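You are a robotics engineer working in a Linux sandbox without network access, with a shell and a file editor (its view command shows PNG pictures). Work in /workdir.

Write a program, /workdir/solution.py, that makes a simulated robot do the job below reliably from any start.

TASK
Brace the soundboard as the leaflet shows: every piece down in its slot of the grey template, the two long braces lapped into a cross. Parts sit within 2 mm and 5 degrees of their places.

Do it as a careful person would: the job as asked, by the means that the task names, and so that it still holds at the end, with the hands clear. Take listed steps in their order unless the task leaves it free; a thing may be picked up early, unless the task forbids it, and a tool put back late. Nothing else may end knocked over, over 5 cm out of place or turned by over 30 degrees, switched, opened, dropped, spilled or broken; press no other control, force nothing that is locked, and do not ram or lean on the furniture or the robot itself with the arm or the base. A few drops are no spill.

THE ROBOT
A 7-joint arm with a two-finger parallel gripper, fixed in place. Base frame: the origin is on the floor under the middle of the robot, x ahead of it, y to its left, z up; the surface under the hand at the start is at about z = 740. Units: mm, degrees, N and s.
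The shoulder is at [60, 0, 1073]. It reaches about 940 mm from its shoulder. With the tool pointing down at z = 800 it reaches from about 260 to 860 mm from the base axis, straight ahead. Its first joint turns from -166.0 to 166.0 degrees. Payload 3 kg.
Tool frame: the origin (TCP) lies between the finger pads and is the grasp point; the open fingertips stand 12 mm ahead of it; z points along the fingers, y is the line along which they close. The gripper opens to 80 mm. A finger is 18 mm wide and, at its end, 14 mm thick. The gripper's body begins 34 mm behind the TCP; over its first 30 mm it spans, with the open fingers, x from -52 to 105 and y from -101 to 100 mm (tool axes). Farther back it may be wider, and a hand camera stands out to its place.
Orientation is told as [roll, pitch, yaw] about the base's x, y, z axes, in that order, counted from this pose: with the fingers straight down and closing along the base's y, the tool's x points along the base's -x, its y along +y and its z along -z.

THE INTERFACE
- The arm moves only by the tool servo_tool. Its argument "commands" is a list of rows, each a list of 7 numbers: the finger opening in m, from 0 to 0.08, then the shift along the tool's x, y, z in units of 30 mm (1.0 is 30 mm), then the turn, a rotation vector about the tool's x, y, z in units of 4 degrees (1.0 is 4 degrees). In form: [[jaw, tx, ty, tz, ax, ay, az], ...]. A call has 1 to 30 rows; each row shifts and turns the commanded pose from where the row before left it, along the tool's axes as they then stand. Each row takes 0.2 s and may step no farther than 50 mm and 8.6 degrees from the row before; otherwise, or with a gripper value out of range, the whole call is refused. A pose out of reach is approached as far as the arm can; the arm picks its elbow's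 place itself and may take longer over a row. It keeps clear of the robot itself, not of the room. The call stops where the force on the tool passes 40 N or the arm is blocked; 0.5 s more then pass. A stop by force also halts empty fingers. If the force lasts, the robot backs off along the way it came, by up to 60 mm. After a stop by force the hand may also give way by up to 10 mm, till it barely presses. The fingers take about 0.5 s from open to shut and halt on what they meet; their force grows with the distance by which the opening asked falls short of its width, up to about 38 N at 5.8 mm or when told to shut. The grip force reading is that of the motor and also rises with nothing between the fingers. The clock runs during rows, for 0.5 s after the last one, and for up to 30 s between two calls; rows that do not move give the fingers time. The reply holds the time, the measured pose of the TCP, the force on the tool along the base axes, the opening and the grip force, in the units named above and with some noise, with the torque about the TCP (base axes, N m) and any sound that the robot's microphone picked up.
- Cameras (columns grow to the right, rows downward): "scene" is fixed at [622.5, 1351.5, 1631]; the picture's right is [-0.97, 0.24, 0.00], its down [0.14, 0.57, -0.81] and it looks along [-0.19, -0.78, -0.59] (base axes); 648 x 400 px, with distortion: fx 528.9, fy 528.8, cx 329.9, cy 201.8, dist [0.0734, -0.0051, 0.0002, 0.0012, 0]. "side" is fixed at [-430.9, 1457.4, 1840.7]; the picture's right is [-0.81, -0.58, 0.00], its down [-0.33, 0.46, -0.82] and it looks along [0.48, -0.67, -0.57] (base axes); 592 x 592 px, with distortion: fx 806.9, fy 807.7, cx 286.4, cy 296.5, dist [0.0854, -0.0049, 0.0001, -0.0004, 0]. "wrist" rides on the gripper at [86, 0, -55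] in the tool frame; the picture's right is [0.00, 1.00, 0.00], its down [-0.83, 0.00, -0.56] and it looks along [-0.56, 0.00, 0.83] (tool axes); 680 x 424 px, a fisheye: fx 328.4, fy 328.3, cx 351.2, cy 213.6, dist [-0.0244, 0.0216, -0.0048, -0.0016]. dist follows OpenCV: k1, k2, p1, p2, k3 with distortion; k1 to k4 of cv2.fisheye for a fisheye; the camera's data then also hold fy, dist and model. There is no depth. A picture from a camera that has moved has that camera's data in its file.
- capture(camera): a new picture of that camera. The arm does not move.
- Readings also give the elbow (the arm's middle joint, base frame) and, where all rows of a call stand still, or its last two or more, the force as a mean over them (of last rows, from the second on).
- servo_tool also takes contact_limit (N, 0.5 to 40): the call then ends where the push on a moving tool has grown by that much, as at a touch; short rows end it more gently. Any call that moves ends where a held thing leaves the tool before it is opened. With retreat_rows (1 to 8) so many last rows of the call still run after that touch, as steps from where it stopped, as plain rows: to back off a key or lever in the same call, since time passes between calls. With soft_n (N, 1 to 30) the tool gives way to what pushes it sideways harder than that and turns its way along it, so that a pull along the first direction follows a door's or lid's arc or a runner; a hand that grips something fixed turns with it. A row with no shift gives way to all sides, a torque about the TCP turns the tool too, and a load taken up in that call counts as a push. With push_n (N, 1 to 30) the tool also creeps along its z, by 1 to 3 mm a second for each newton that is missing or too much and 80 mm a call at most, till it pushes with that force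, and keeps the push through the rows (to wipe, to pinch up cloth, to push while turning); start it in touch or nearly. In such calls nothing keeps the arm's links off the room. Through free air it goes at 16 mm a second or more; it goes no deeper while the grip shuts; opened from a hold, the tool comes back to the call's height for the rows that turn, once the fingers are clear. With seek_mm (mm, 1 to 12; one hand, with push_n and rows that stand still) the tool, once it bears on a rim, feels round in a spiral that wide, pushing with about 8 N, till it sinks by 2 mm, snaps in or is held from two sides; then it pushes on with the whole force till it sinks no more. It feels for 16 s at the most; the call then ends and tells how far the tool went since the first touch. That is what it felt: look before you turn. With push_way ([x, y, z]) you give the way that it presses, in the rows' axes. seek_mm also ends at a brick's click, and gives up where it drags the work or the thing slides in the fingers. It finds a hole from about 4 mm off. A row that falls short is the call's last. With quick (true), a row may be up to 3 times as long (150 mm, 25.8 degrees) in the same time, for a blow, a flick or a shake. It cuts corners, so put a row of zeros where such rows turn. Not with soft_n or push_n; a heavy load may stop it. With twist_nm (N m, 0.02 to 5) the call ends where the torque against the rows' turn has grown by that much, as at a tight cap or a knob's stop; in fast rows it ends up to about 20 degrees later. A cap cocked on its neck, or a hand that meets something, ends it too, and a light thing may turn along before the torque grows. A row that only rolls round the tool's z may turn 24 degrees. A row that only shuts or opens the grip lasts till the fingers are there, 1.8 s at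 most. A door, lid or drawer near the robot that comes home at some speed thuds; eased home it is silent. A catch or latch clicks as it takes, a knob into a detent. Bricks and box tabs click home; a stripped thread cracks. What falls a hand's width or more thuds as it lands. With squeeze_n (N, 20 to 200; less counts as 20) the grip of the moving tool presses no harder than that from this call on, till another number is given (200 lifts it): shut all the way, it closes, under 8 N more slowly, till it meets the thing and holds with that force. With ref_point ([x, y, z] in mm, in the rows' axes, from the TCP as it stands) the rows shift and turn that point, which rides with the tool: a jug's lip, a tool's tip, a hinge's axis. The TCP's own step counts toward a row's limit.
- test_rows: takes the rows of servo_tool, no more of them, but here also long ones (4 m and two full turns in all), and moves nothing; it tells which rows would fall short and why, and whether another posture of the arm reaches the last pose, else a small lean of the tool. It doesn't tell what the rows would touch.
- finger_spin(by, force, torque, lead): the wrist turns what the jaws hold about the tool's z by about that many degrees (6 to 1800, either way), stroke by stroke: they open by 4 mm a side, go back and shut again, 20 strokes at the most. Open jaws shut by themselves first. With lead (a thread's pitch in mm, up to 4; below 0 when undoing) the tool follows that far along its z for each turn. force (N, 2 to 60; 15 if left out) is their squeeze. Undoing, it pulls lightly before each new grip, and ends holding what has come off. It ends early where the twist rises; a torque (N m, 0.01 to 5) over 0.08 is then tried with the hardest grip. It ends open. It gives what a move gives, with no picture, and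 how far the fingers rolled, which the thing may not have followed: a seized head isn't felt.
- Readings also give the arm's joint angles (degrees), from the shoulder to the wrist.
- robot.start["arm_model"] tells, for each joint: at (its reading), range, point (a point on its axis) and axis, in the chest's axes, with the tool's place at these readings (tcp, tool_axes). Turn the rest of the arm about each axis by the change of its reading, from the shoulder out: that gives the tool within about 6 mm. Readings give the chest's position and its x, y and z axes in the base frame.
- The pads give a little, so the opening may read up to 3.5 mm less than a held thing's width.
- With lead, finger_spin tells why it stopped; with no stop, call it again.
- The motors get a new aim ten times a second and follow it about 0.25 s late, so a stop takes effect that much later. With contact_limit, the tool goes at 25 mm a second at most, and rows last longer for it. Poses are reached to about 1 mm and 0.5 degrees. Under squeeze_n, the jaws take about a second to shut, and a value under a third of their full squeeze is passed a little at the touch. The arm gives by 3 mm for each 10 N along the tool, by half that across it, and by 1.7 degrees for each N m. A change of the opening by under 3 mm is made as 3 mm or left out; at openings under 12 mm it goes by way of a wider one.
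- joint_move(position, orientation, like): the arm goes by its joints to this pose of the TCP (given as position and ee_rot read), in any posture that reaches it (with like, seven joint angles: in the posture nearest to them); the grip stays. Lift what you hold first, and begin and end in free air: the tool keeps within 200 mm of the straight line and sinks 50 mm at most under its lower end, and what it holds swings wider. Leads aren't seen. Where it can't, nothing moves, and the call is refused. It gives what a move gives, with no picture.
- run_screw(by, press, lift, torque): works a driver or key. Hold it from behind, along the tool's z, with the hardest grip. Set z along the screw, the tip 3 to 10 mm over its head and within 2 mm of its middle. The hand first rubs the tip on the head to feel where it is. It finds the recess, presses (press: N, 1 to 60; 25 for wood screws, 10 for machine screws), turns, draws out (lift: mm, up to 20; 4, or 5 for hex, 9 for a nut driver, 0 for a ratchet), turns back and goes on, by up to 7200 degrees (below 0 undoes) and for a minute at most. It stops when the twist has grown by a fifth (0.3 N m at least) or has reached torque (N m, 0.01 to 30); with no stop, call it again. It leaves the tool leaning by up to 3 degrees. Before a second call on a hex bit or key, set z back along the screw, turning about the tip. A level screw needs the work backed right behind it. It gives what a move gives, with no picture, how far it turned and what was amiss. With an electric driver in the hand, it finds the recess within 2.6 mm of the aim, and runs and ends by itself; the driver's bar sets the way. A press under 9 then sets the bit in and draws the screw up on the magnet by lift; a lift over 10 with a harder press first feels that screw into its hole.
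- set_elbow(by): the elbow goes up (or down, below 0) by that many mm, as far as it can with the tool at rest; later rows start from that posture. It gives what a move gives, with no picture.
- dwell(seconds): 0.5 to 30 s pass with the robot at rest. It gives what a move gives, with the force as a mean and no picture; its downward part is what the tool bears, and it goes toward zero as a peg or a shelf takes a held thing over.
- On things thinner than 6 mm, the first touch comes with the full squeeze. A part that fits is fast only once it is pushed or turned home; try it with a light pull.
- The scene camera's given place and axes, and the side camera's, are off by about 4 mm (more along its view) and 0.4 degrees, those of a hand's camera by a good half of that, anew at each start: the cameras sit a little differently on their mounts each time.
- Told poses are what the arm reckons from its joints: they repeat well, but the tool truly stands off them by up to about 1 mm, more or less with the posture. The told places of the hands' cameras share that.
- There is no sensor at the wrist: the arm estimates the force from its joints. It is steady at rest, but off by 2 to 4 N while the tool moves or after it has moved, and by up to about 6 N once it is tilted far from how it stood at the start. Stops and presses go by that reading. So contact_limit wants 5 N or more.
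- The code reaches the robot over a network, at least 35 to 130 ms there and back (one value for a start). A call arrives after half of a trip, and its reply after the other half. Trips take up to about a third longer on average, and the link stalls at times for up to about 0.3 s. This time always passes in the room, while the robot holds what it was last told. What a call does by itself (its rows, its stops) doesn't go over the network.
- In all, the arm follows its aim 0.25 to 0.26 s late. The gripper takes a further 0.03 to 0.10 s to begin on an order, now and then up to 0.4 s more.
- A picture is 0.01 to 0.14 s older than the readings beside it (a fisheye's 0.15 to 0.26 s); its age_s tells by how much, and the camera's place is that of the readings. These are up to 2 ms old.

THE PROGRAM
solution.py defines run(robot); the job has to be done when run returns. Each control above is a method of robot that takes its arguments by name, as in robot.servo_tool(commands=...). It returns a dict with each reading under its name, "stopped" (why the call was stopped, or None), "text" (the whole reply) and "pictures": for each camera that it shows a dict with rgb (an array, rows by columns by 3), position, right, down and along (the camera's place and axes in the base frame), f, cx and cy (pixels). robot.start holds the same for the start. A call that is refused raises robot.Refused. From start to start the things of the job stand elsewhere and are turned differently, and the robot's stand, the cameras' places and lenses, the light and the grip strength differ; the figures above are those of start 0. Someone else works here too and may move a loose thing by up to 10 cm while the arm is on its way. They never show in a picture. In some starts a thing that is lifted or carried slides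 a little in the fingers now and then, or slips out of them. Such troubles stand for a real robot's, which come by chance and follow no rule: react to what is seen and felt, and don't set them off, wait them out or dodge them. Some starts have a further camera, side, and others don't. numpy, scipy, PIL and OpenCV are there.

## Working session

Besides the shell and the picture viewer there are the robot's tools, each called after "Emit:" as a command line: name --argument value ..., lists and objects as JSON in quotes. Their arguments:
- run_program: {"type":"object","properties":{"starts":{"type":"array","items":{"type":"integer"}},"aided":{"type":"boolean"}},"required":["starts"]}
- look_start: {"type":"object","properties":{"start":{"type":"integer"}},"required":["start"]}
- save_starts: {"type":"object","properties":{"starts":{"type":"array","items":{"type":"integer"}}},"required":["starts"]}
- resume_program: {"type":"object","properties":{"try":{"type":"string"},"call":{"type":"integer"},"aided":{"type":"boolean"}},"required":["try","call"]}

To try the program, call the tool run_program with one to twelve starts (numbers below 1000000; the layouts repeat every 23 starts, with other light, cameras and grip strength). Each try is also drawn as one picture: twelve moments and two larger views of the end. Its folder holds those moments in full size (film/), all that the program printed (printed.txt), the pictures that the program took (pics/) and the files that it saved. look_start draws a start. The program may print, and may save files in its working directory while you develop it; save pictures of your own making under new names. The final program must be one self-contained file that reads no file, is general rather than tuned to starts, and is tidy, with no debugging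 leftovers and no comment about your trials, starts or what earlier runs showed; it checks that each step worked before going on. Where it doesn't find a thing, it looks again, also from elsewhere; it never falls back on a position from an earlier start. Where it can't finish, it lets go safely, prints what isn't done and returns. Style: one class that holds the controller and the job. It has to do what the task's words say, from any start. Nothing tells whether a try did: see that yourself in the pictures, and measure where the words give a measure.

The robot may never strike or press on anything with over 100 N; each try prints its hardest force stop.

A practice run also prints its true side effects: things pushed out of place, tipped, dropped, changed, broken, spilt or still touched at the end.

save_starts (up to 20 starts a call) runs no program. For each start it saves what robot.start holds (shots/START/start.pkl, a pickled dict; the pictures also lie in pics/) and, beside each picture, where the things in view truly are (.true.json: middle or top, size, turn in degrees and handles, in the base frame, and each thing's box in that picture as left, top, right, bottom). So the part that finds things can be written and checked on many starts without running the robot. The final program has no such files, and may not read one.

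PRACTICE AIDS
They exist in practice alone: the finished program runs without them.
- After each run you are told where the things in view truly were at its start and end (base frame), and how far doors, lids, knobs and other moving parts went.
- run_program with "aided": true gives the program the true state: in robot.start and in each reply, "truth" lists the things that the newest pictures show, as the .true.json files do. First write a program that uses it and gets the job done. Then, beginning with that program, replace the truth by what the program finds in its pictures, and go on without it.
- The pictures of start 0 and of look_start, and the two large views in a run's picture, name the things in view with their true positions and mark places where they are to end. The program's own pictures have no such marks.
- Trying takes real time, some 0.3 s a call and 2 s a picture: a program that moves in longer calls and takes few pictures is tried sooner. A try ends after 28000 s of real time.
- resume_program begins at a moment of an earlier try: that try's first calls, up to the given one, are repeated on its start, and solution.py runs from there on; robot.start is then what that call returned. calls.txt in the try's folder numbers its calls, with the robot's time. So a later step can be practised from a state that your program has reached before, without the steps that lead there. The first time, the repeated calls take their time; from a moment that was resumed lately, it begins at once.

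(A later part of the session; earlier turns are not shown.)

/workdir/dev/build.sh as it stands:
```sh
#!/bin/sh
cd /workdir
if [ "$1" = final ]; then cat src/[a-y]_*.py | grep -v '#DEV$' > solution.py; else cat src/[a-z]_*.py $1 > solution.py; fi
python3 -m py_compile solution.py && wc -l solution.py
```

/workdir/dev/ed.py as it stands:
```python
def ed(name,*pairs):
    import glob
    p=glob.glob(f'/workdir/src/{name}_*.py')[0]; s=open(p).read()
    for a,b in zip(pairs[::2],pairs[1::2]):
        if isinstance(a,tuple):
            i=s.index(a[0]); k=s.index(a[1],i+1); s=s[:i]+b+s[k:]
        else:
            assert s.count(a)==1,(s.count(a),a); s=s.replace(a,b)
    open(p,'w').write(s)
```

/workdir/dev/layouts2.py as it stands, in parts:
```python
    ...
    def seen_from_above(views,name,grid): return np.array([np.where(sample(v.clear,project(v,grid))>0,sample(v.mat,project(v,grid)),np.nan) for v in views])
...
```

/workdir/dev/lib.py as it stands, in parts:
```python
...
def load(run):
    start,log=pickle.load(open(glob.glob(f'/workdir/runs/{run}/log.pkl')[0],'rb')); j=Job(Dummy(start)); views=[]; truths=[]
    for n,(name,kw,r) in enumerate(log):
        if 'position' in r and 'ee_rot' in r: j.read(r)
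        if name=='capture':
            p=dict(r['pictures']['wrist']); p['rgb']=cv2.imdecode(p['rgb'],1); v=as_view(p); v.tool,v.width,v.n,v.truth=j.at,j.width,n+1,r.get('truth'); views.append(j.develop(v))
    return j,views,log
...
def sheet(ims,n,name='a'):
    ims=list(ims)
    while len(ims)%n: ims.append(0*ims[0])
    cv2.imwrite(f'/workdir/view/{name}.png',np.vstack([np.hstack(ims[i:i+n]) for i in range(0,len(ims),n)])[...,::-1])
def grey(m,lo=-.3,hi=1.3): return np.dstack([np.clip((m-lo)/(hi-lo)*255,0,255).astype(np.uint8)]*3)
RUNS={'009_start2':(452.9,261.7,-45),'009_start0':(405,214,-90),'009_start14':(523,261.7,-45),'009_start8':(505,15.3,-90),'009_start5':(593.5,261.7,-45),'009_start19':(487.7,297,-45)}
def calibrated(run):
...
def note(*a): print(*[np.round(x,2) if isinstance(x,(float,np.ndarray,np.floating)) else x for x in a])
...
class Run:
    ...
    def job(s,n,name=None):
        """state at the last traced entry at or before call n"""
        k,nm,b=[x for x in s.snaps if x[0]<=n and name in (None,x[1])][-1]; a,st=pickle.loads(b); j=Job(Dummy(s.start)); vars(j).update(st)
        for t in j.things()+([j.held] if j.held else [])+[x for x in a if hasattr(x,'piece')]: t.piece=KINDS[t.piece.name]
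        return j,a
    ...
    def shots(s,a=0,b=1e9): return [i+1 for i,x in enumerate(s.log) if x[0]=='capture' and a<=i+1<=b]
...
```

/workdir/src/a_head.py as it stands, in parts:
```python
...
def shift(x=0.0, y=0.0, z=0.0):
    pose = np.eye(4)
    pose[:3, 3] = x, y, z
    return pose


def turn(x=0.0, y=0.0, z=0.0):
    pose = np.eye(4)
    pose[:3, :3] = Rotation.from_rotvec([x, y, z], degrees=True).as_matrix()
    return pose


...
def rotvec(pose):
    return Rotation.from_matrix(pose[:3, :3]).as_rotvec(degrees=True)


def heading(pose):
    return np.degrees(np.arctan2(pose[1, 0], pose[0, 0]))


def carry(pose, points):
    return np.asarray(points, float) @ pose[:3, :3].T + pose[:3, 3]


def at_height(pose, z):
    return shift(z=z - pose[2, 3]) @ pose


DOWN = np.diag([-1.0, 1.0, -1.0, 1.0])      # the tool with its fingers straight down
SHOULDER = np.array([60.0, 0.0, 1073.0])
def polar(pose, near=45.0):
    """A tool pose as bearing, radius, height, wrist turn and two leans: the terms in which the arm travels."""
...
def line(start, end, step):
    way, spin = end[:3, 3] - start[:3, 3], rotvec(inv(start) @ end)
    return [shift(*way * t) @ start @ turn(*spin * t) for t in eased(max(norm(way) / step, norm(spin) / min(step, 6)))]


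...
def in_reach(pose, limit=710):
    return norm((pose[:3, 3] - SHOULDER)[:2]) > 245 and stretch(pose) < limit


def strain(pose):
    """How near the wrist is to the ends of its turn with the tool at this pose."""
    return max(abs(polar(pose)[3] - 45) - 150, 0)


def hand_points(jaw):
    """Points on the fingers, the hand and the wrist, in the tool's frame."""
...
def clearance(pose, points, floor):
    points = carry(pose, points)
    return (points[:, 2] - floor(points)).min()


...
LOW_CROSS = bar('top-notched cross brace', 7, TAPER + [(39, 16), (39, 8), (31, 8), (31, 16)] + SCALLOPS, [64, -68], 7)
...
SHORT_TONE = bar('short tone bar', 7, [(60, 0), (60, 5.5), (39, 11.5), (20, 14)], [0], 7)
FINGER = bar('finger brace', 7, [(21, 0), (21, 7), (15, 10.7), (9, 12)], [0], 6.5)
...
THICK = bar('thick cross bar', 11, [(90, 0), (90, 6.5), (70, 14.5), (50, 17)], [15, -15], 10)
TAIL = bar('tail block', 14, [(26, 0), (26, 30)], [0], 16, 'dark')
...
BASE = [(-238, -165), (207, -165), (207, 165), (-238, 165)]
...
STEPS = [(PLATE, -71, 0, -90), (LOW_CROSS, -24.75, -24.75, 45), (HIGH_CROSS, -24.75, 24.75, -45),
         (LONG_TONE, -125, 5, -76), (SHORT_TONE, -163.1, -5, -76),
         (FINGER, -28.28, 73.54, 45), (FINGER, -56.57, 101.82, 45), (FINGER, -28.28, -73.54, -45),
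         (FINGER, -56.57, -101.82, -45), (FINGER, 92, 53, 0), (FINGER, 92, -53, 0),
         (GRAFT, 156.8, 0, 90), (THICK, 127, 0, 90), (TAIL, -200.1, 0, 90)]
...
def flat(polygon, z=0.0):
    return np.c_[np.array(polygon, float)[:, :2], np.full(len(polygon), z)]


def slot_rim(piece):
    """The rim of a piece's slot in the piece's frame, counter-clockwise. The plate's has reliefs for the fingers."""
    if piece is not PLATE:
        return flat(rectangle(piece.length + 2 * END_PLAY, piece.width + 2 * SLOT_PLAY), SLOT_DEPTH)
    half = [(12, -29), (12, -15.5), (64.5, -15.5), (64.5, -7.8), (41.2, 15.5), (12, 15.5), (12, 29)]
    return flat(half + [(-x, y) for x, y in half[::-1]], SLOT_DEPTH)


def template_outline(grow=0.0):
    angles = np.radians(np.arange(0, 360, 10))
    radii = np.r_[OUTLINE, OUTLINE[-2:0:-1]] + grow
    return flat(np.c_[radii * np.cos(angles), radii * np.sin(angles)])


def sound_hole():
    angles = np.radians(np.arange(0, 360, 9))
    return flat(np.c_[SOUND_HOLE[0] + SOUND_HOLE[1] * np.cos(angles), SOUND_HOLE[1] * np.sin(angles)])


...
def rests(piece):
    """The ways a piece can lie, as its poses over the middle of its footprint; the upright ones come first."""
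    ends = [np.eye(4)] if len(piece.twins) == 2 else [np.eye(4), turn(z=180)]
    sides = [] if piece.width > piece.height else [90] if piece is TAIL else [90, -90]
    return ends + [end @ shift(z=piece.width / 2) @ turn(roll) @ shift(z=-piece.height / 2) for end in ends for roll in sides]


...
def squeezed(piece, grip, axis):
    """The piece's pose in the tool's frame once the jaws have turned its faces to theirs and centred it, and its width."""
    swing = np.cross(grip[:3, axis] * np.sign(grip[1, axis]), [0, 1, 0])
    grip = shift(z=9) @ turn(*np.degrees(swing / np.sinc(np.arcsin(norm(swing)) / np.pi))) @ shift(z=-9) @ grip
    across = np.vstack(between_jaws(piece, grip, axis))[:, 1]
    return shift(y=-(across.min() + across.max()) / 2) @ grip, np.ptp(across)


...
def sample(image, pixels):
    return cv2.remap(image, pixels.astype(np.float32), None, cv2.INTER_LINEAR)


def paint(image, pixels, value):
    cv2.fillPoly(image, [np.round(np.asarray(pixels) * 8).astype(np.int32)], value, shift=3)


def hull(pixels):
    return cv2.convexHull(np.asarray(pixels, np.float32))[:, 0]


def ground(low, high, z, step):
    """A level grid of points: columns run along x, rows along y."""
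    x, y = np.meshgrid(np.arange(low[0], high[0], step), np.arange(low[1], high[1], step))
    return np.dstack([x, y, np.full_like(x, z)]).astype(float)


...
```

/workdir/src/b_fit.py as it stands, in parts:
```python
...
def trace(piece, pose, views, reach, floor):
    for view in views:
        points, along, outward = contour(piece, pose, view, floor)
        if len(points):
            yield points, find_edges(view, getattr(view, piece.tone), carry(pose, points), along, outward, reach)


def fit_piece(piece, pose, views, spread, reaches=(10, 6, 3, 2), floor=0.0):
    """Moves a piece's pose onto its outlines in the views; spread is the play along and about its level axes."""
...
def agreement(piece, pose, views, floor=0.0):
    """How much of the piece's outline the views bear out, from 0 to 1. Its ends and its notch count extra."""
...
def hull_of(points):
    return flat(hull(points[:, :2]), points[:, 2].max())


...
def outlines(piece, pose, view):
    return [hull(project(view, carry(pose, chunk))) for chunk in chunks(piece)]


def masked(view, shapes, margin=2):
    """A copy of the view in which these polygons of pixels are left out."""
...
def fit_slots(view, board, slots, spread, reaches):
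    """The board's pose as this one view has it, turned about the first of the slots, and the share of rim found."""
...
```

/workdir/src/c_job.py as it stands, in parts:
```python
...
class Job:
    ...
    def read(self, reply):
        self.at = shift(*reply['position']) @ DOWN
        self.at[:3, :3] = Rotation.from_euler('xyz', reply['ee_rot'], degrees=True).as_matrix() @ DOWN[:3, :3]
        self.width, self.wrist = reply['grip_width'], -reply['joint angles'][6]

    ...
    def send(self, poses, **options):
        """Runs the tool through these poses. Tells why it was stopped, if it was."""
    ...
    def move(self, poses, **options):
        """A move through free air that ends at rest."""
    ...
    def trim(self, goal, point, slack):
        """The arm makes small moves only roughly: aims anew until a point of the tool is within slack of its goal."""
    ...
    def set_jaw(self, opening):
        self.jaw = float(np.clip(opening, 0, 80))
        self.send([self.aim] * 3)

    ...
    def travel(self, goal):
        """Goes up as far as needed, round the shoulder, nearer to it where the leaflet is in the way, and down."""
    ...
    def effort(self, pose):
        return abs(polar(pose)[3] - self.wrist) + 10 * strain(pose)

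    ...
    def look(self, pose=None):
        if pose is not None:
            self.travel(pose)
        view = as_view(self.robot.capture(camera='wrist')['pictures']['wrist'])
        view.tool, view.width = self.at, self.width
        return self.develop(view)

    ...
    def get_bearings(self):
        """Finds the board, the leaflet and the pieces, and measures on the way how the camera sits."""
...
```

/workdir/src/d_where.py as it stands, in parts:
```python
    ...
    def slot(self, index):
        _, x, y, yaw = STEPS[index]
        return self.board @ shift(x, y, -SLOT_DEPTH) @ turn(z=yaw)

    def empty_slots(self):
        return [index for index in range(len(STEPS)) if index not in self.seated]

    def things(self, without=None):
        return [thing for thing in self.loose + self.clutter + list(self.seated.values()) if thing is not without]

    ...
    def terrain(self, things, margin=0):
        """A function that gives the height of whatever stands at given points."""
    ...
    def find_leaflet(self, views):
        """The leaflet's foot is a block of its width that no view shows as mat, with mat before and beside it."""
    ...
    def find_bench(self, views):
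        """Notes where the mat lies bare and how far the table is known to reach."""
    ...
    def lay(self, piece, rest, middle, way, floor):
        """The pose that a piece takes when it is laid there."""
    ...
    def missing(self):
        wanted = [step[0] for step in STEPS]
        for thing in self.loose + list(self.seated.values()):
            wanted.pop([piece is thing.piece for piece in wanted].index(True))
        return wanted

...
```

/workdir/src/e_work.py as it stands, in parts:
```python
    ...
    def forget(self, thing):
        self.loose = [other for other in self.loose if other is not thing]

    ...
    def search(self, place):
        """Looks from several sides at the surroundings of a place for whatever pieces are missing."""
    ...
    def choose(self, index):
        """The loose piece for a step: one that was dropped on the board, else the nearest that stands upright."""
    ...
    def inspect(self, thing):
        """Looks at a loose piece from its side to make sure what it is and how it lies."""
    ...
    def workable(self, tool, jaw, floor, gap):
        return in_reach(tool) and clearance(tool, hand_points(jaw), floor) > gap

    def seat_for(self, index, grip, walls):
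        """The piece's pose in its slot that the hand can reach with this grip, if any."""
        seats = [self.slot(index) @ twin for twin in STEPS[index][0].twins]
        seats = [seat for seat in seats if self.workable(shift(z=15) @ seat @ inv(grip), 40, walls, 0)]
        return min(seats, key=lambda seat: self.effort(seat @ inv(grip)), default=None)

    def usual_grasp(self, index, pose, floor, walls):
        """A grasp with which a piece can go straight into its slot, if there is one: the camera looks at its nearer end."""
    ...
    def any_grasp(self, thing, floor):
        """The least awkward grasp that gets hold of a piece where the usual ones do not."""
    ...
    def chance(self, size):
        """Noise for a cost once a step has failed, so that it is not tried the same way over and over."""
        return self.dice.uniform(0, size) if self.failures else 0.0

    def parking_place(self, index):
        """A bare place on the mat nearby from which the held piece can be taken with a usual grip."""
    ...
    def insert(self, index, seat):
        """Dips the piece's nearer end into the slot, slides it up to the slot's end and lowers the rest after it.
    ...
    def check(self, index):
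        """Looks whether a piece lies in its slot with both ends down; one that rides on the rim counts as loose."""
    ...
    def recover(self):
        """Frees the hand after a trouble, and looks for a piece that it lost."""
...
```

```bash
cd /workdir/dev; python3 - <<'E'
from ed import ed
ed('a',
'def spot_board(view',
'''def bareness(points):
    """How far these points of the board's frame lie inside the template's plain grey, up to 5 mm."""
    plain = np.zeros((500, 500), np.uint8)
    paint(plain, template_outline()[:, :2] + 250, 1)
    for gap in [sound_hole()] + [carry(shift(x, y) @ turn(z=yaw), slot_rim(piece)) for piece, x, y, yaw in STEPS]:
        paint(plain, gap[:, :2] + 250, 0)
    return np.minimum(sample(cv2.distanceTransform(plain, cv2.DIST_L2, 3), points[..., :2] + 250), 5)


def spot_board(view''',
"SHOULDER = np.array([60.0, 0.0, 1073.0])\n","SHOULDER = np.array([60.0, 0.0, 1073.0])\nCAMERA = np.array([86.0, 0.0, -55.0])       # in the tool's frame\n",
'def between_jaws(piece',
'''def nearest_rest(piece, pose):
    """The way of lying that is nearest to this pose, with the piece's length along x."""
    return max((rest for rest in rests(piece) if rest[0, 0] > 0), key=lambda rest: abs(rest[2, 2] * pose[2, 2]) + rest[2, 1] * pose[2, 1])


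def between_jaws(piece''')
ed('e',
"""            tool = tool @ shift(z=min((clearance(tool, body, floor) - 1.2) / -tool[2, 2], hold.height + 3))
""","""            deepest = hold.height - 2.5 + hold.span / 2 * abs(lean[2, 1])
            tool = tool @ shift(z=min((clearance(tool, body, floor) - 1.2) / -tool[2, 2], deepest))
""",
"cost += 60 / bite +","cost += 60 / min(bite, hold.height) +",
('    def parking_place','    def insert'),
'''    def parking_place(self, index):
        """A bare place on the mat nearby where the held piece can be laid, stood up and taken with a usual grasp."""
        piece, now = self.held.piece, self.aim @ self.grip
        rest = nearest_rest(piece, self.held.pose)
        floor, walls, body = self.terrain(self.things(), 6), self.terrain([]), hand_points(self.width + 7)
        half = np.array([piece.length / 2 + 12, piece.width / 2 + 24 + (piece.height / 2 + 8) * (rest[2, 2] < 0.5)])
        room = ground(-half, half + 1, 0, 4).reshape(-1, 3)
        places = ground(now[:2, 3] - 720, now[:2, 3] + 720, self.table, 24).reshape(-1, 3)
        places = [place for place in places if 300 < norm((place - SHOULDER)[:2]) < 720 and self.bare(place[None])]
        options = itertools.product(places, range(-180, 180, 15))
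        for place, spin in sorted(options, key=lambda o: norm(o[0] - now[:3, 3]) + 1.5 * abs(o[1])):
            pose = shift(*place) @ turn(z=heading(now) + spin)
            points, tool = carry(pose, room), pose @ rest @ inv(self.grip)
            if self.bare(points) and floor(points).max() < self.table + 1 and in_reach(tool) and strain(tool) < 15:
                lowest = carry(tool, body)[:, 2].min()
                if clearance(tool, body, floor) > lowest - self.table - 0.5 and self.usual_grasp(index, pose, floor, walls):
                    return shift(z=max(self.table - lowest, 0)) @ pose @ rest
        raise RuntimeError(f'there is no room to lay the {piece.name} down')

    def hover_pose(self, seat):
        """Where to hold the piece for a look at it and its slot: where the camera sees it against plain template."""
        piece, toe = self.held.piece, np.sign(self.grip[0, 0])
        points = piece.points[carry(self.grip, piece.points)[:, 0] > 5]
        weights = 1 + 8 * (points[:, 0] * toe > piece.length / 2 - 0.5)
        poses = [seat @ shift(toe * x, side * (piece.width + y), 21) for x in (0, 10, 20) for y in (7, 12, 17) for side in (1, -1)]
        local = inv(self.board) @ np.array(poses)
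        eyes = np.array([carry(pose @ inv(self.grip), CAMERA) for pose in local])[:, None]
        rays = np.array([carry(pose, points) for pose in local]) - eyes
        scores = bareness(eyes - rays * eyes[..., 2:] / rays[..., 2:]) @ weights / weights.sum()
        return max(zip(poses, scores), key=lambda o: o[1] - 0.03 * norm((o[0] - seat)[:2, 3]) + self.chance(1))[0] @ inv(self.grip)

    # ------------------------------------------------------------ handling

    def sight(self, thing, tool, side_view, floor):
        """Takes a last look at a piece from behind this tool pose, and gives the pose as it has to be then."""
        piece, grip = thing.piece, inv(tool) @ thing.pose
        self.jaw = 80.0
        back = next((z for z in (38, 50, 65) if clearance(tool @ shift(z=-z), hand_points(80), floor) > 5), 80)
        view = self.open_view(self.look(tool @ shift(z=-back)), thing)
        level = abs(thing.pose[2, :3]).max() > 0.99995
        pose = fit_piece(piece, thing.pose, [view, side_view], [3, 3, 0.03, 0.1, 0.02, 2] if level else [3, 3, 3, 3, 3, 2])
        pose = fit_piece(piece, pose, [view], [0.5, 1, 0.02, 0.05, 0.02, 0.5], (4, 2, 2))
        note('   along', (inv(thing.pose) @ pose)[:3, 3], heading(inv(thing.pose) @ pose), agreement(piece, pose, [view]))  #DEV
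        if agreement(piece, pose, [view]) < 0.45:
            raise RuntimeError(f'the {piece.name} does not lie as it seemed to')
        thing.pose = pose
        return pose @ inv(grip)

    def pick(self, thing, grasp, side_view, floor):
        piece, tool = thing.piece, self.sight(thing, grasp.tool, side_view, floor)
        self.set_jaw(grasp.opening)
        above = tool @ shift(z=-piece.height - 3)
        self.move(line(self.aim, above, 12))
        self.trim(above, np.zeros(3), (1.2, 0.7, 2))
        if self.send(line(self.aim, self.aim @ inv(above) @ tool, 3), contact_limit=10):
            raise RuntimeError(f'the fingers met something on the way to the {piece.name}')
        self.trim(tool, np.zeros(3), (1.5, 1.0, 0.3 if piece.height < 10 else 0.6))
        self.set_jaw(0)
        grip, width = squeezed(piece, inv(self.at) @ thing.pose, grasp.axis)
        note('   width', self.width, width, 'axis', grasp.axis, polar(self.at))  #DEV
        if abs(self.width - width + 1) > 2.5:
            raise RuntimeError(f'the fingers did not close on the {piece.name}')
        self.forget(thing)
        self.held, self.grip = thing, grip
        self.move(line(self.aim, shift(z=14) @ self.aim, 6))

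    def let_go(self):
        """Takes the load off the fingers, opens them a little and draws them away."""
        piece, self.held = self.held.piece, None
        self.send(line(self.aim, at_height(self.aim, self.at[2, 3] + 0.7), 2))
        self.set_jaw(max(self.width + 6, 12.5))
        self.move(line(self.aim, self.aim @ shift(z=-piece.height - 12), 6))

    def lay_down(self, pose):
        """Lowers the held piece onto this place until it bears."""
        thing, tool = self.held, pose @ inv(self.grip)
        self.travel(shift(z=16) @ tool)
        self.send(line(self.aim, shift(z=-1.5) @ tool, 2) + [shift(z=-1.5) @ tool])
        thing.pose = at_height(pose, self.table + nearest_rest(thing.piece, pose)[2, 3])
        self.let_go()
        self.loose.append(thing)

    def stand_up(self, thing, side_view, floor):
        """Rolls a piece that lies on its side onto its underside. Tells whether there was room for that.

        One fingertip presses on it just inside its underside and swings out and down about its lower edge.
        """
        piece, side = thing.piece, np.sign(thing.pose[2, 1])
        jaw, inset = piece.height + piece.width + 6, INSET
        edge = shift(y=-side * piece.width / 2) @ turn(-90 * side) @ turn(z=90 + 90 * side)     # y to its top, z up

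        def swung(angle, press=0.0):
            fingertip = carry(turn(angle), (0, inset, piece.width))
            return shift(*fingertip + [0, jaw / 2, 12 - press])

        places = np.arange(0, piece.length / 2 - 15, 15)
        hands = [shift(x) @ turn(z=flip) @ DOWN for x in np.r_[places, -places[1:]] for flip in (0, 180)]
        hands = [hand for hand in hands if all(self.workable(thing.pose @ edge @ swung(a, 1) @ hand, jaw, floor, 0.5) for a in (0, 75))]
        if not hands or abs(thing.pose[2, 1]) < 0.99:
            return False
        hand = min(hands, key=lambda hand: self.effort(thing.pose @ edge @ hand) + 5 * abs(hand[0, 3]) + self.chance(300))
        self.sight(thing, thing.pose @ edge @ swung(0) @ hand, side_view, floor)
        self.set_jaw(jaw)
        jaw, edge = self.width, thing.pose @ edge
        start = edge @ swung(0, -3) @ hand
        self.move(line(self.aim, start, 8))
        self.trim(start, np.array([0, 0, 12]), (2, 0.3, 0.4))
        edge = shift(*(self.aim - start)[:3, 3]) @ edge
        self.send([edge @ swung(0, press) @ hand for press in (-2, -1, 0, 1, PRESS, PRESS)]
                  + [edge @ swung(angle, PRESS * np.cos(np.radians(angle))) @ hand for angle in range(5, 81, 5)])
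        note('   rolled', carry(inv(edge) @ self.at, (0, 0, 12)), jaw, REC.log[-1][2]['force'])  #DEV
        away = self.aim @ inv(hand) @ shift(y=-2.5) @ hand
        self.move(line(self.aim, away, 1) + line(away, shift(z=piece.height + 12) @ away, 6))
        thing.pose = edge @ shift(y=-piece.width / 2) @ turn(z=90 + 90 * side)
        return True

    def aim_at_slot(self, index, seat):
        """Holds the piece beside its slot and measures both in one picture. Gives the seat, or None if the piece slid."""
        piece = self.held.piece
        view = self.look(self.hover_pose(seat))
        held = SimpleNamespace(piece=piece, pose=self.at @ self.grip)
        open_view = self.open_view(view)
        pose = fit_piece(piece, held.pose, [open_view], [4, 1, 2, 0.3, 2, 1], (16, 10, 6, 3, 2))
        toe = np.array([np.sign(self.grip[0, 0]) * piece.length / 2, 0, 3])
        slide = inv(held.pose) @ pose
        note('   in hand', carry(slide, toe) - toe, rotvec(slide), agreement(piece, pose, [open_view]))  #DEV
        if norm(carry(slide, toe) - toe) > 2.8 or norm(rotvec(slide)) > 2.8:
            return None
        held.pose = fit_piece(piece, held.pose, [open_view], [1, 1, 0.05, 0.05, 0.03, 1], (6, 4, 2, 2))
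        if agreement(piece, held.pose, [open_view]) < 0.5:
            return None
        self.grip = inv(self.at) @ held.pose
        view = masked(view, [shape for thing in self.things() + [held] for shape in outlines(thing.piece, thing.pose, view)], 3)
        others = [i for i in self.empty_slots() if i != index]
        board, _ = fit_slots(view, self.board, [index] + others, [1.5, 1.5, 0.3, 0.05, 0.05, 0.4], (8, 5, 3))
        board, share = fit_slots(view, board, [index], [0.3, 0.3, 0.01, 0.01, 0.01, 0.1], (3, 2, 2))
        note('   grip', self.grip[:3, 3], 'slot', (inv(seat) @ board @ inv(self.board) @ seat)[:3, 3], heading(inv(self.board) @ board), share)  #DEV
        if share < 0.3:
            raise RuntimeError(f'the slot of the {piece.name} was not made out')
        return board @ inv(self.board) @ seat

''',
('    def recover(self):','def run(robot)'),
'''    def recover(self, index):
        """Frees the hand after a trouble, and looks for a piece that it lost."""
        lost = self.held if self.width < 3 else None
        if lost:
            place, self.held = (self.at @ self.grip)[:3, 3], None
        if not self.held:
            self.set_jaw(max(self.width + 5, self.jaw, 12.5))
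        self.move(line(self.aim, shift(z=30) @ self.aim, 8))
        if lost:
            self.search(place)
            if any(piece is lost.piece for piece in self.missing()) and norm((place - self.slot(index)[:3, 3])[:2]) < 50:
                self.check(index)

    # ------------------------------------------------------------ the steps

    def attempt(self, index):
        """Brings a step's piece one stage nearer to its slot. Tells whether that went as it was meant to."""
        if self.held:
            self.lay_down(self.parking_place(index))
        thing = self.choose(index)
        side_view = self.inspect(thing)
        floor, walls = self.terrain(self.things(thing), 1), self.terrain([])
        if abs(thing.pose[2, 1]) > 0.7 and self.stand_up(thing, side_view, floor):
            return
        grasp = self.usual_grasp(index, thing.pose, floor, walls)
        self.pick(thing, grasp or self.any_grasp(thing, floor), side_view, floor)
        seat = self.seat_for(index, self.grip, walls) if grasp else None
        if seat is not None:
            seat = self.aim_at_slot(index, seat)
        if seat is not None and self.insert(index, seat):
            self.let_go()
            self.check(index)

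    def seat_piece(self, index):
        trouble, self.failures = f'the {STEPS[index][0].name} did not go into its slot', 0
        for count in range(14):
            try:
                if self.failures > count - 1 >= 0 or self.upset:
                    self.upset = False
                    self.recover(index)
                if index not in self.seated:
                    self.attempt(index)
            except RuntimeError as error:
                trouble, self.upset = error, True
            if index in self.seated:
                return
            self.failures = max(count - 1, self.failures + self.upset)
        raise RuntimeError(trouble)

    def run(self):
        try:
            self.get_bearings()
            for index in range(len(STEPS)):
                self.seat_piece(index)
        except RuntimeError as error:
            print(f'Not finished: {error}. Not in their slots:', ', '.join(STEPS[i][0].name for i in self.empty_slots()))
        self.move(line(self.aim, shift(z=120) @ self.aim, 30))


''')
ed('e',('    def seat_piece','    def run(self)'),
'''    def seat_piece(self, index):
        trouble, upset = f'the {STEPS[index][0].name} did not go into its slot', False
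        for count in range(16):
            self.restless = upset or count > 2
            try:
                if upset:
                    self.recover(index)
                upset = False
                if index not in self.seated:
                    self.attempt(index)
            except RuntimeError as error:
                trouble, upset = error, True
            if index in self.seated:
                return
        raise RuntimeError(trouble)

''',"if self.failures else 0.0","if self.restless else 0.0",
"Brings a step's piece one stage nearer to its slot. Tells whether that went as it was meant to.","Brings a step's piece one stage nearer to its slot.")
ed('c',"self.failures, self.dice = 0,","self.restless, self.dice = False,")
ed('a',"LAP = 35.0\n","LAP = 35.0\nINSET, PRESS = 1.8, 1.4\n")
ed('z',"any_grasp pick","any_grasp stand_up pick")
E
cd ..; cat > dev/exp6.py <<'E'

def knock(j,thing):
    j.inspect(thing); p=thing.piece
    pose=min((thing.pose@turn(z=f) for f in (0,180)),key=lambda q:j.effort(q@DOWN))
    floor=j.terrain(j.things(thing),3)
    s=max((1,-1),key=lambda s:-floor(carry(pose,ground((-p.length/2,5),(p.length/2,50),0,3).reshape(-1,3)*[1,s,1])).mean())
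    j.jaw=0.; a=pose@shift(0,-s*(19+p.width/2),p.height-2+12)@DOWN; b=pose@shift(0,-s*(14+p.width/2)+s*p.width*1.25,p.height-2+12)@DOWN
    j.travel(a); j.move(line(a,b,1.5)); j.move(line(b,shift(z=30)@b,8))
    thing.pose=pose@shift(0,s*(p.width+p.height)/2,0)@shift(z=p.width/2)@turn(-90*s)@shift(z=-p.height/2)
def DEV(j):
    global INSET,PRESS
    j.get_bearings()
    for piece,k,ins,pr in ((FINGER,0,1.8,1.4),(FINGER,1,1.0,1.4),(FINGER,2,2.8,1.4),(SHORT_TONE,0,1.8,1.4),(TAIL,0,1.8,1.4),(THICK,0,1.8,1.4),(LOW_CROSS,0,1.8,1.4)):
        INSET,PRESS=ins,pr
        try:
            thing=[t for t in j.loose if t.piece is piece][k]; knock(j,thing)
            for n in range(3):
                v=j.inspect(thing); print(piece.name,ins,pr,'try',n,'up',thing.pose[2,:3])
                if thing.pose[2,2]>.7 or n==2: break
                if not j.stand_up(thing,v,j.terrain(j.things(thing),1)): print('no room'); break
        except RuntimeError as e: print(piece.name,e)
E
dev/build.sh dev/exp6.py; python3 - <<'E'
exec(open('/workdir/dev/lib.py').read())
for side in (1,-1):
    pose=shift(z=3.5)@turn(90*side); print(pose[2,1])
    edge = shift(y=-side * 7 / 2) @ turn(-90 * side) @ turn(z=90 + 90 * side); print(np.round(edge,2)[:3], np.round(pose@edge,2)[2])
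E
```

```text
1397 solution.py
1.0
[[-1.  -0.   0.   0. ]
 [ 0.  -0.   1.  -3.5]
 [-0.   1.   0.   0. ]] [0. 0. 1. 0.]
-1.0
[[ 1.   0.   0.   0. ]
 [ 0.   0.  -1.   3.5]
 [ 0.   1.   0.   0. ]] [0. 0. 1. 0.]
```

Emit:
run_program --starts '[0]' --aided true

```text
start 0: the program ran to its end; ended at 253 s after 95 calls; force stops 0; side effects: bench ruler was pushed out of place; picture: runs/014_start0/film.png
truly, at the start (base frame, mm): top-notched cross brace middle [398.0, 506.0, 748.0], turned -2.0 degrees; bottom-notched cross brace middle [424.0, -21.0, 748.0], turned -2.0 degrees; thick cross bar middle [503.0, -60.0, 748.0], turned 1.0 degrees; long tone bar middle [413.0, 570.0, 747.0], turned 6.0 degrees; short tone bar middle [259.0, 585.0, 747.0], turned -53.0 degrees; finger brace middle [356.0, 607.0, 746.0], turned -177.0 degrees; finger brace middle [598.0, 509.0, 746.0], turned -43.0 degrees; finger brace middle [319.0, 719.0, 746.0], turned -143.0 degrees; finger brace middle [401.0, -245.0, 746.0], turned 103.0 degrees; finger brace middle [496.0, -285.0, 746.0], turned -173.0 degrees; finger brace middle [500.0, -228.0, 746.0], turned 120.0 degrees; flat neck graft middle [308.0, -133.0, 744.0], turned -151.0 degrees; tail block middle [482.0, 654.0, 755.0], turned -92.0 degrees; dark bridge plate middle [505.0, -145.0, 753.0], turned -110.0 degrees
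truly, at the end (base frame, mm): top-notched cross brace middle [398.0, 502.0, 748.0], turned -2.0 degrees; bottom-notched cross brace middle [423.0, -31.0, 743.0], turned -2.0 degrees; thick cross bar middle [503.0, -72.0, 748.0], turned 0.0 degrees; long tone bar middle [413.0, 570.0, 747.0], turned 6.0 degrees; short tone bar middle [265.0, 590.0, 747.0], turned -53.0 degrees; finger brace middle [356.0, 607.0, 746.0], turned -177.0 degrees; finger brace middle [533.0, 573.0, 746.0], turned 73.0 degrees; finger brace middle [319.0, 719.0, 746.0], turned -143.0 degrees; finger brace middle [394.0, -247.0, 746.0], turned 103.0 degrees; finger brace middle [497.0, -293.0, 746.0], turned -173.0 degrees; finger brace middle [500.0, -228.0, 746.0], turned 120.0 degrees; flat neck graft middle [308.0, -133.0, 744.0], turned -151.0 degrees; tail block middle [464.0, 655.0, 755.0], turned -92.0 degrees; dark bridge plate middle [505.0, -145.0, 753.0], turned -110.0 degrees; bracing leaflet middle [790.0, 712.0, 873.0], turned -108.0 degrees
finger brace 1.8 1.4 try 0 up [ 0. -0.  1.]
finger brace the finger brace was not where it had been seen
finger brace 2.8 1.4 try 0 up [ 0. -0.  1.]
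short tone bar 1.8 1.4 try 0 up [-0. -0.  1.]
tail block 1.8 1.4 try 0 up [0. 0. 1.]
thick cross bar 1.8 1.4 try 0 up [-0.  0.  1.]
top-notched cross brace the top-notched cross brace was not where it had been seen
calls 95 cpu 22 seated 0
```

```bash
cd /workdir; cat > dev/tr.sh <<'E'
#!/bin/sh
sed 's/  */ /g; s/\[ /[/g; s/ \]/]/g; s/top-notched cross brace/X1/g; s/bottom-notched cross brace/X2/g; s/finger brace/F/g; s/stopped in row/row/; s/the force on the tool changed by as much as was asked.*po/touch/' /workdir/runs/$1*/trace.txt | cut -c1-${W:-130}
E
chmod +x dev/tr.sh; dev/tr.sh 014 | grep -E 'rolled|stop|along|side|trim'
```

```text
30 stop: row 27: touch z=772.1 w=0.0 [-4.2, -2.7, 10.2]
34 side F(494.0 -285.4 740.1 6.6)0.65
39 side F(494.6 -293.3 740.1 6.7)0.66
41 side 0
53 side F(400.3 -244.9 740.1 103.4)0.95
58 side F(393.5 -246.7 740.1 103.1)0.95
61 side short tone bar(259.9 582.8 740.1 127.2)0.68
66 side short tone bar(264.9 588.8 740.1 127.7)0.64
68 side tail block(480.7 652.6 740.1 87.9)0.84
73 side tail block(463.3 653.7 740.1 87.7)0.85
75 side thick cross bar(500.9 -59.9 740.1 0.4)0.69
80 side thick cross bar(501.0 -71.7 740.1 -179.7)0.69
82 side X1(399.4 506.2 740.1 -1.9)0.60
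87 side X1(399.2 495.2 740.1 -1.9)0.36
```

View /workdir/runs/014_start0/film.png

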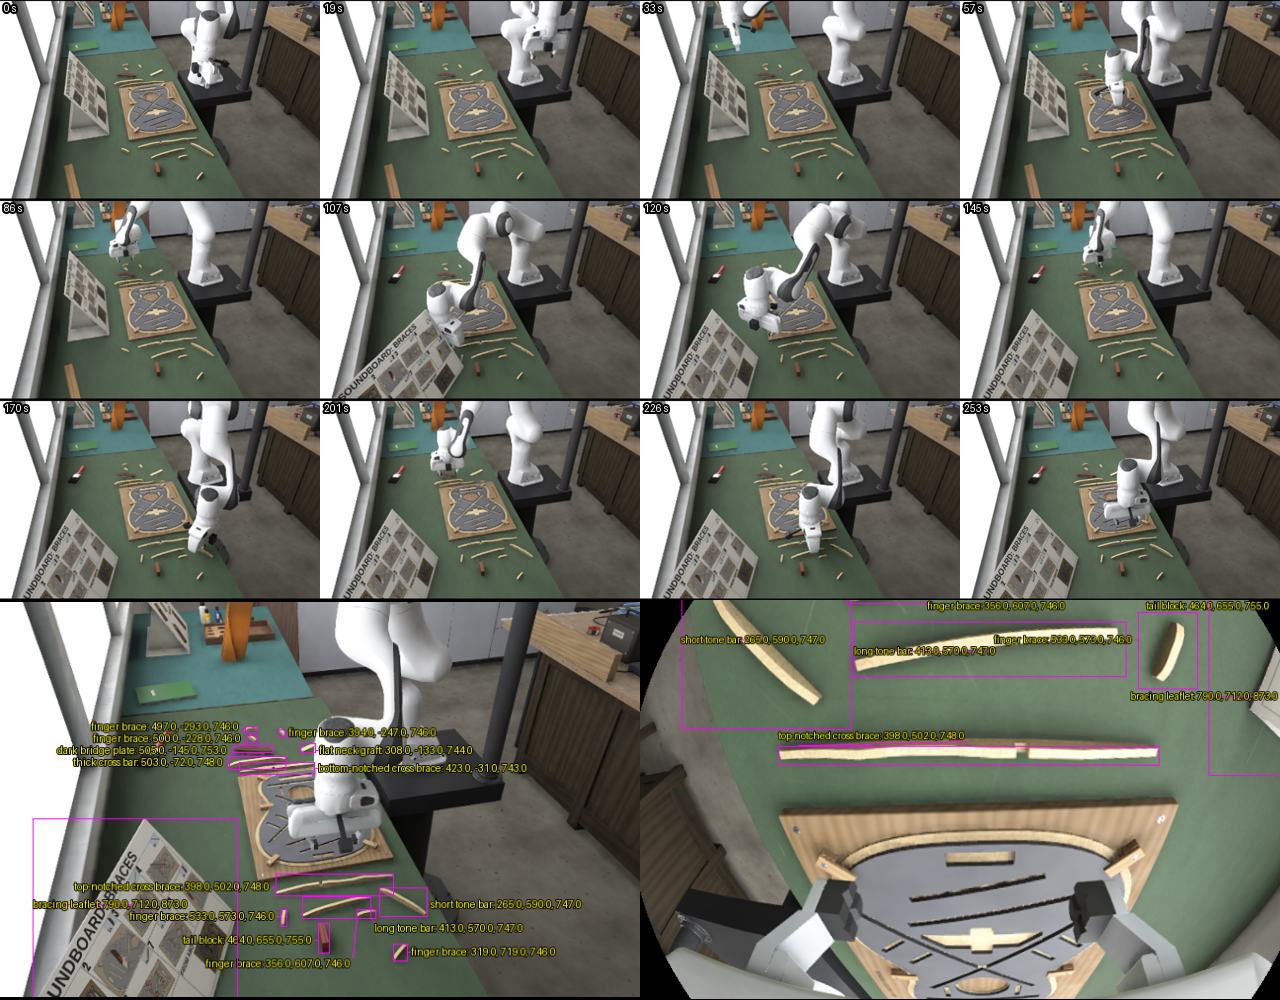

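```bash
cd /workdir; cat > dev/t18.py <<'E'
exec(open('dev/lib.py').read())
R=Run(sys.argv[1]); j,a=R.job(34,'inspect'); print(j.leaflet if j.leaflet is None else (j.leaflet[:3,3],heading(j.leaflet)), j.colours)
V=[R.view(j,n) for n in R.shots()[1:11]]
grid = ground(j.board[:2, 3] - 750, j.board[:2, 3] + 750, j.table, 5)
L=seen_from_above(V,'mat',grid); m=np.fmax.reduce(L); m=np.where(np.isnan(m),.5,m)
ims=[cv2.resize(v.lens['rgb'],(450,300)) for v in V[5:10]]+[cv2.resize(grey(m,0,1),(450,300))]+[cv2.resize(grey(v.mat,0,1),(450,300)) for v in V[6:9]]
sheet(ims,3)
E
python3 dev/t18.py 014 2>&1 | grep -v -i warn
```

```text
(array([ 939.8 , -211.19,  740.1 ]), np.float64(-90.00000000000001)) [array([-0.17, -0.19,  4.84], dtype=float32), array([-0.01,  0.06,  5.04], dtype=float32), array([ 0.03, -0.14,  5.51], dtype=float32), array([ 0.15, -0.2 ,  5.15], dtype=float32)]
```

View /workdir/view/a.png

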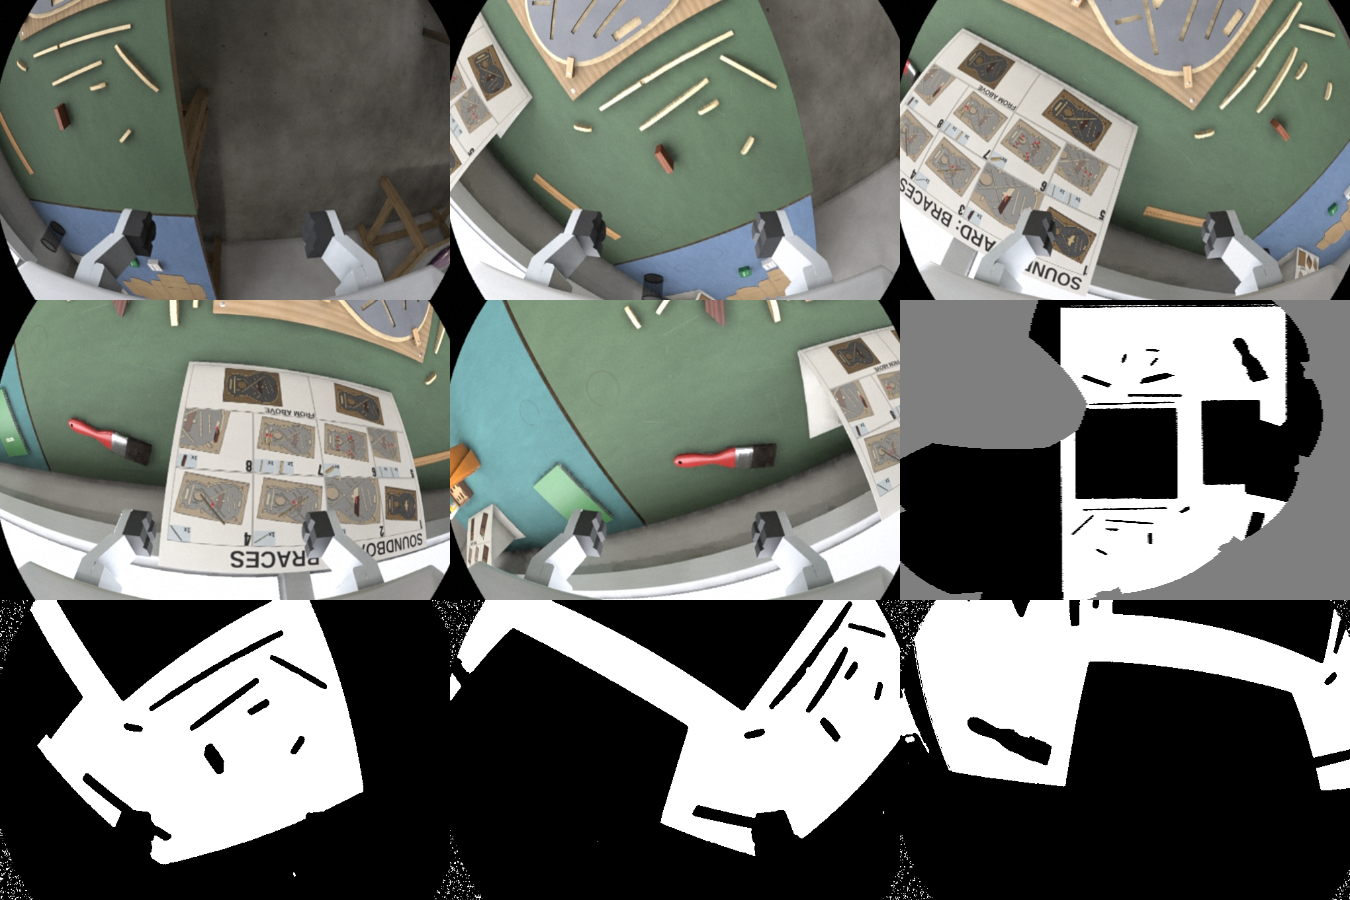

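```bash
cd /workdir; python3 - <<'E'
import json,glob,collections,numpy as np
D=collections.defaultdict(list)
for f in glob.glob('shots/*/pics/*.true.json')+glob.glob('shots/*/*.true.json'):
    T=json.load(open(f)); T=T if isinstance(T,list) else T.get('things',T)
    for t in T:
        if not any(k in t['name'] for k in ('brace','bar','graft','tail','plate')) : D[t['name']].append((int(f.split('/')[1])%23,tuple(np.round(t.get('centre',t.get('top'))).astype(int).tolist()),t.get('size')))
for k,v in D.items():
    u={(a,b) for a,b,c in v}; print(k,len(u),v[0][2],sorted((round(np.hypot(b[0]-60,b[1])),a) for a,b in u)[:6])
E
python3 - <<'E'
exec(open('/workdir/dev/lib.py').read())
ims=[cv2.resize(cv2.imread(glob.glob(f'/workdir/shots/{i}/**/*scene.png',recursive=True)[0])[...,::-1],(390,240),interpolation=cv2.INTER_AREA) for i in range(1,17)]
sheet(ims,4)
E
```

```text
wooden rest 5 [78.0, 24.0, 11.0] [(661, 8), (678, 3), (716, 22), (728, 13), (743, 9)]
bracing leaflet 8 [420.0, 193.0, 265.0] [(765, 10), (785, 13), (791, 8), (804, 21), (809, 4), (823, 15)]
```

View /workdir/view/a.png

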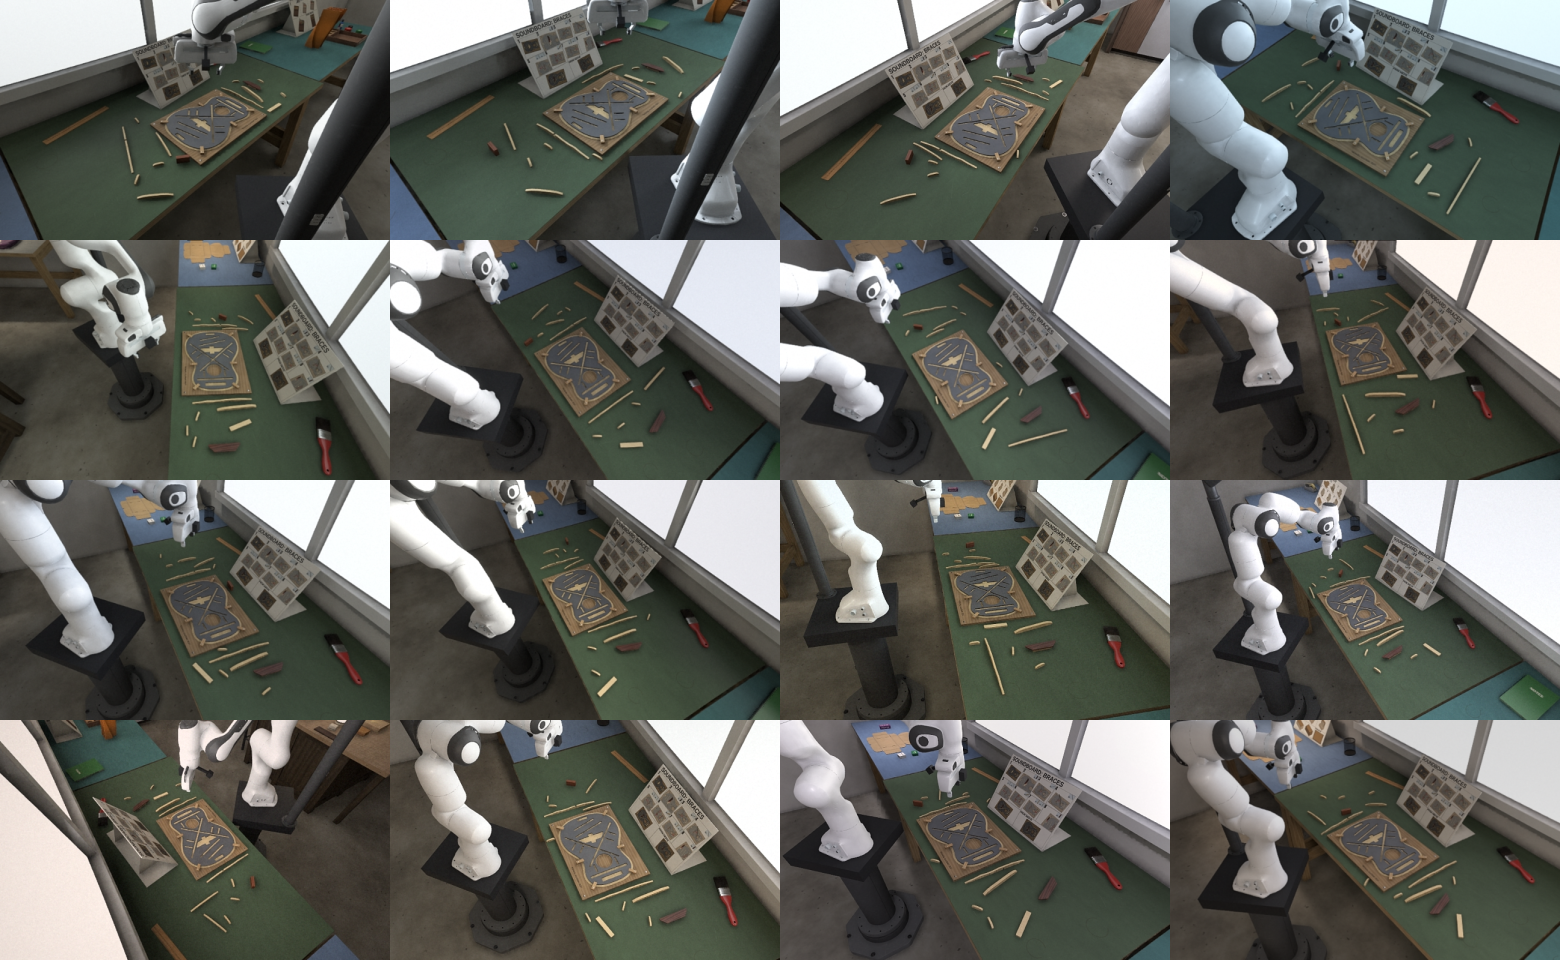

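```bash
cd /workdir/dev; python3 - <<'E'
from ed import ed
ed('d',
"        step, half = 5, 52\n","        step, half, self.leaflet = 5, 52, None\n",
"[((235, -25, 90), 1), ((210, 0, 90), 0), ((210, 0, 40), -1)]","[((235, -25, 90), 1), ((235, 0, 90), 3), ((210, 0, 90), 0), ((210, 0, 40), -1)]",
"        self.leaflet = pose if score > 0.3 else None\n","        note('   leaflet', score, pose[:2, 3], heading(pose))  #DEV\n        if score < 0.3:\n            raise RuntimeError('the leaflet was not found')\n        self.leaflet = pose\n",
('    def find_bench','    def lay('),
'''    def find_bench(self, views):
        """Notes where the mat lies bare, how far it reaches, and where other things lie on it."""
        step, low = 3.0, self.board[:2, 3] - 750
        grid = ground(low, low + 1500, self.table, step)
        bare = cv2.medianBlur((np.nan_to_num(np.fmax.reduce(seen_from_above(views, 'mat', grid))) > 0.5).astype(np.uint8), 3)
        bare |= self.terrain(self.loose, 7)(grid) > self.terrain([], 7)(grid)
        _, labels, boxes, _ = cv2.connectedComponentsWithStats(cv2.erode(bare, np.ones((3, 3), np.uint8)))
        wide = np.isin(labels, 1 + np.flatnonzero(boxes[1:, 4] > 0.2 * boxes[1:, 4].max()))
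        self.bench = hull(np.vstack([grid[wide][:, :2], carry(self.board, flat(BASE))[:, :2]]))
        self.bare = lambda points: sample(bare, (points[None, :, :2] - low) / step).all()
        _, labels, boxes, _ = cv2.connectedComponentsWithStats(1 - bare)
        self.strays = [hull_of(grid[labels == label] + [0, 0, 22]) for label in np.flatnonzero((boxes[:, 4] > 30) & (boxes[:, 4] < 2500))]

''',
"        solids.append((flat([carry(turn(z=angle)","        solids += [(stray, margin) for stray in self.strays if margin > 8]\n        solids.append((flat([carry(turn(z=angle)")
ed('c',"self.loose, self.clutter, self.seated = [], [], {}","self.loose, self.clutter, self.strays, self.seated = [], [], [], {}")
ed('a',"[(44, 0), (44, 11)]","[(40, 0), (40, 11)]")
E
cd ..; python3 - <<'E' 2>&1 | grep -v -i warn
exec(open('/workdir/dev/lib.py').read())
for run in RUNS:
    j,V,T=calibrated(run); j.table=740; j.find_leaflet(V[1:11]); j.find_bench(V[1:11]); print(len(j.strays))
E
cat > dev/exp6.py <<'E'

def knock(j,thing):
    v=j.inspect(thing); p=thing.piece; floor=j.terrain(j.things(thing),3); x=15 if p is LOW_CROSS else 0
    s=max((1,-1),key=lambda s:-floor(carry(thing.pose,ground((-p.length/2,5),(p.length/2,50),0,3).reshape(-1,3)*[1,s,1])).mean())
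    E=shift(x,s*p.width/2)@turn(z=90+90*s); jaw=p.width+p.height+12
    hand=min((turn(z=f)@DOWN for f in (0,180)),key=lambda h:j.effort(thing.pose@E@h))
    def sw(a,pr=0): return thing.pose@E@shift(*carry(turn(a),(0,1.8,p.height))+[0,jaw/2,12-pr])@hand
    j.sight(thing,sw(0),v,floor); j.set_jaw(jaw); j.move(line(j.aim,sw(0,-3),8)); j.trim(sw(0,-3),np.zeros(3),(2,.3,.4)); off=shift(*(j.aim-sw(0,-3))[:3,3])
    j.send([off@sw(0,q) for q in (-2,-1,0,1,1.4,1.4)]+[off@sw(a,1.4) for a in range(4,49,4)])
    a=shift(*(thing.pose@E)[:3,1]*-12)@j.aim; j.move(line(j.aim,a,3)+line(a,shift(z=30)@a,8))
    thing.pose=thing.pose@shift(0,s*(p.width+p.height)/2,0)@shift(z=p.width/2)@turn(-90*s)@shift(z=-p.height/2)
def DEV(j):
    global INSET,PRESS
    j.get_bearings()
    for piece,xy,ins,pr in ((FINGER,(319,719),1.8,1.4),(FINGER,(401,-245),1.0,1.4),(FINGER,(496,-285),2.8,1.4),(SHORT_TONE,(0,0),1.8,1.4),(TAIL,(0,0),1.8,1.4),(LOW_CROSS,(0,0),1.8,1.4)):
        INSET,PRESS=ins,pr
        try:
            thing=min((t for t in j.loose if t.piece is piece),key=lambda t:norm(t.pose[:2,3]-xy)); knock(j,thing)
            for n in range(3):
                v=j.inspect(thing); print(piece.name,ins,pr,'try',n,'up',thing.pose[2,:3])
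                if thing.pose[2,2]>.7 or n==2: break
                if not j.stand_up(thing,v,j.terrain(j.things(thing),1)): print('no room'); break
        except RuntimeError as e: print(piece.name,e)
E
dev/build.sh dev/exp6.py
```

```text
   leaflet 0.47 [667.83 411.58] -44.0
13
   leaflet 0.48 [664.7  173.93] -90.0
15
   leaflet 0.45 [732.8  411.49] -44.0
13
   leaflet 0.47 [754.85 -74.76] -90.0
13
   leaflet 0.32 [828.49 411.64] -42.0
13
   leaflet 0.46 [642.65 506.89] -46.0
14
1405 solution.py
```

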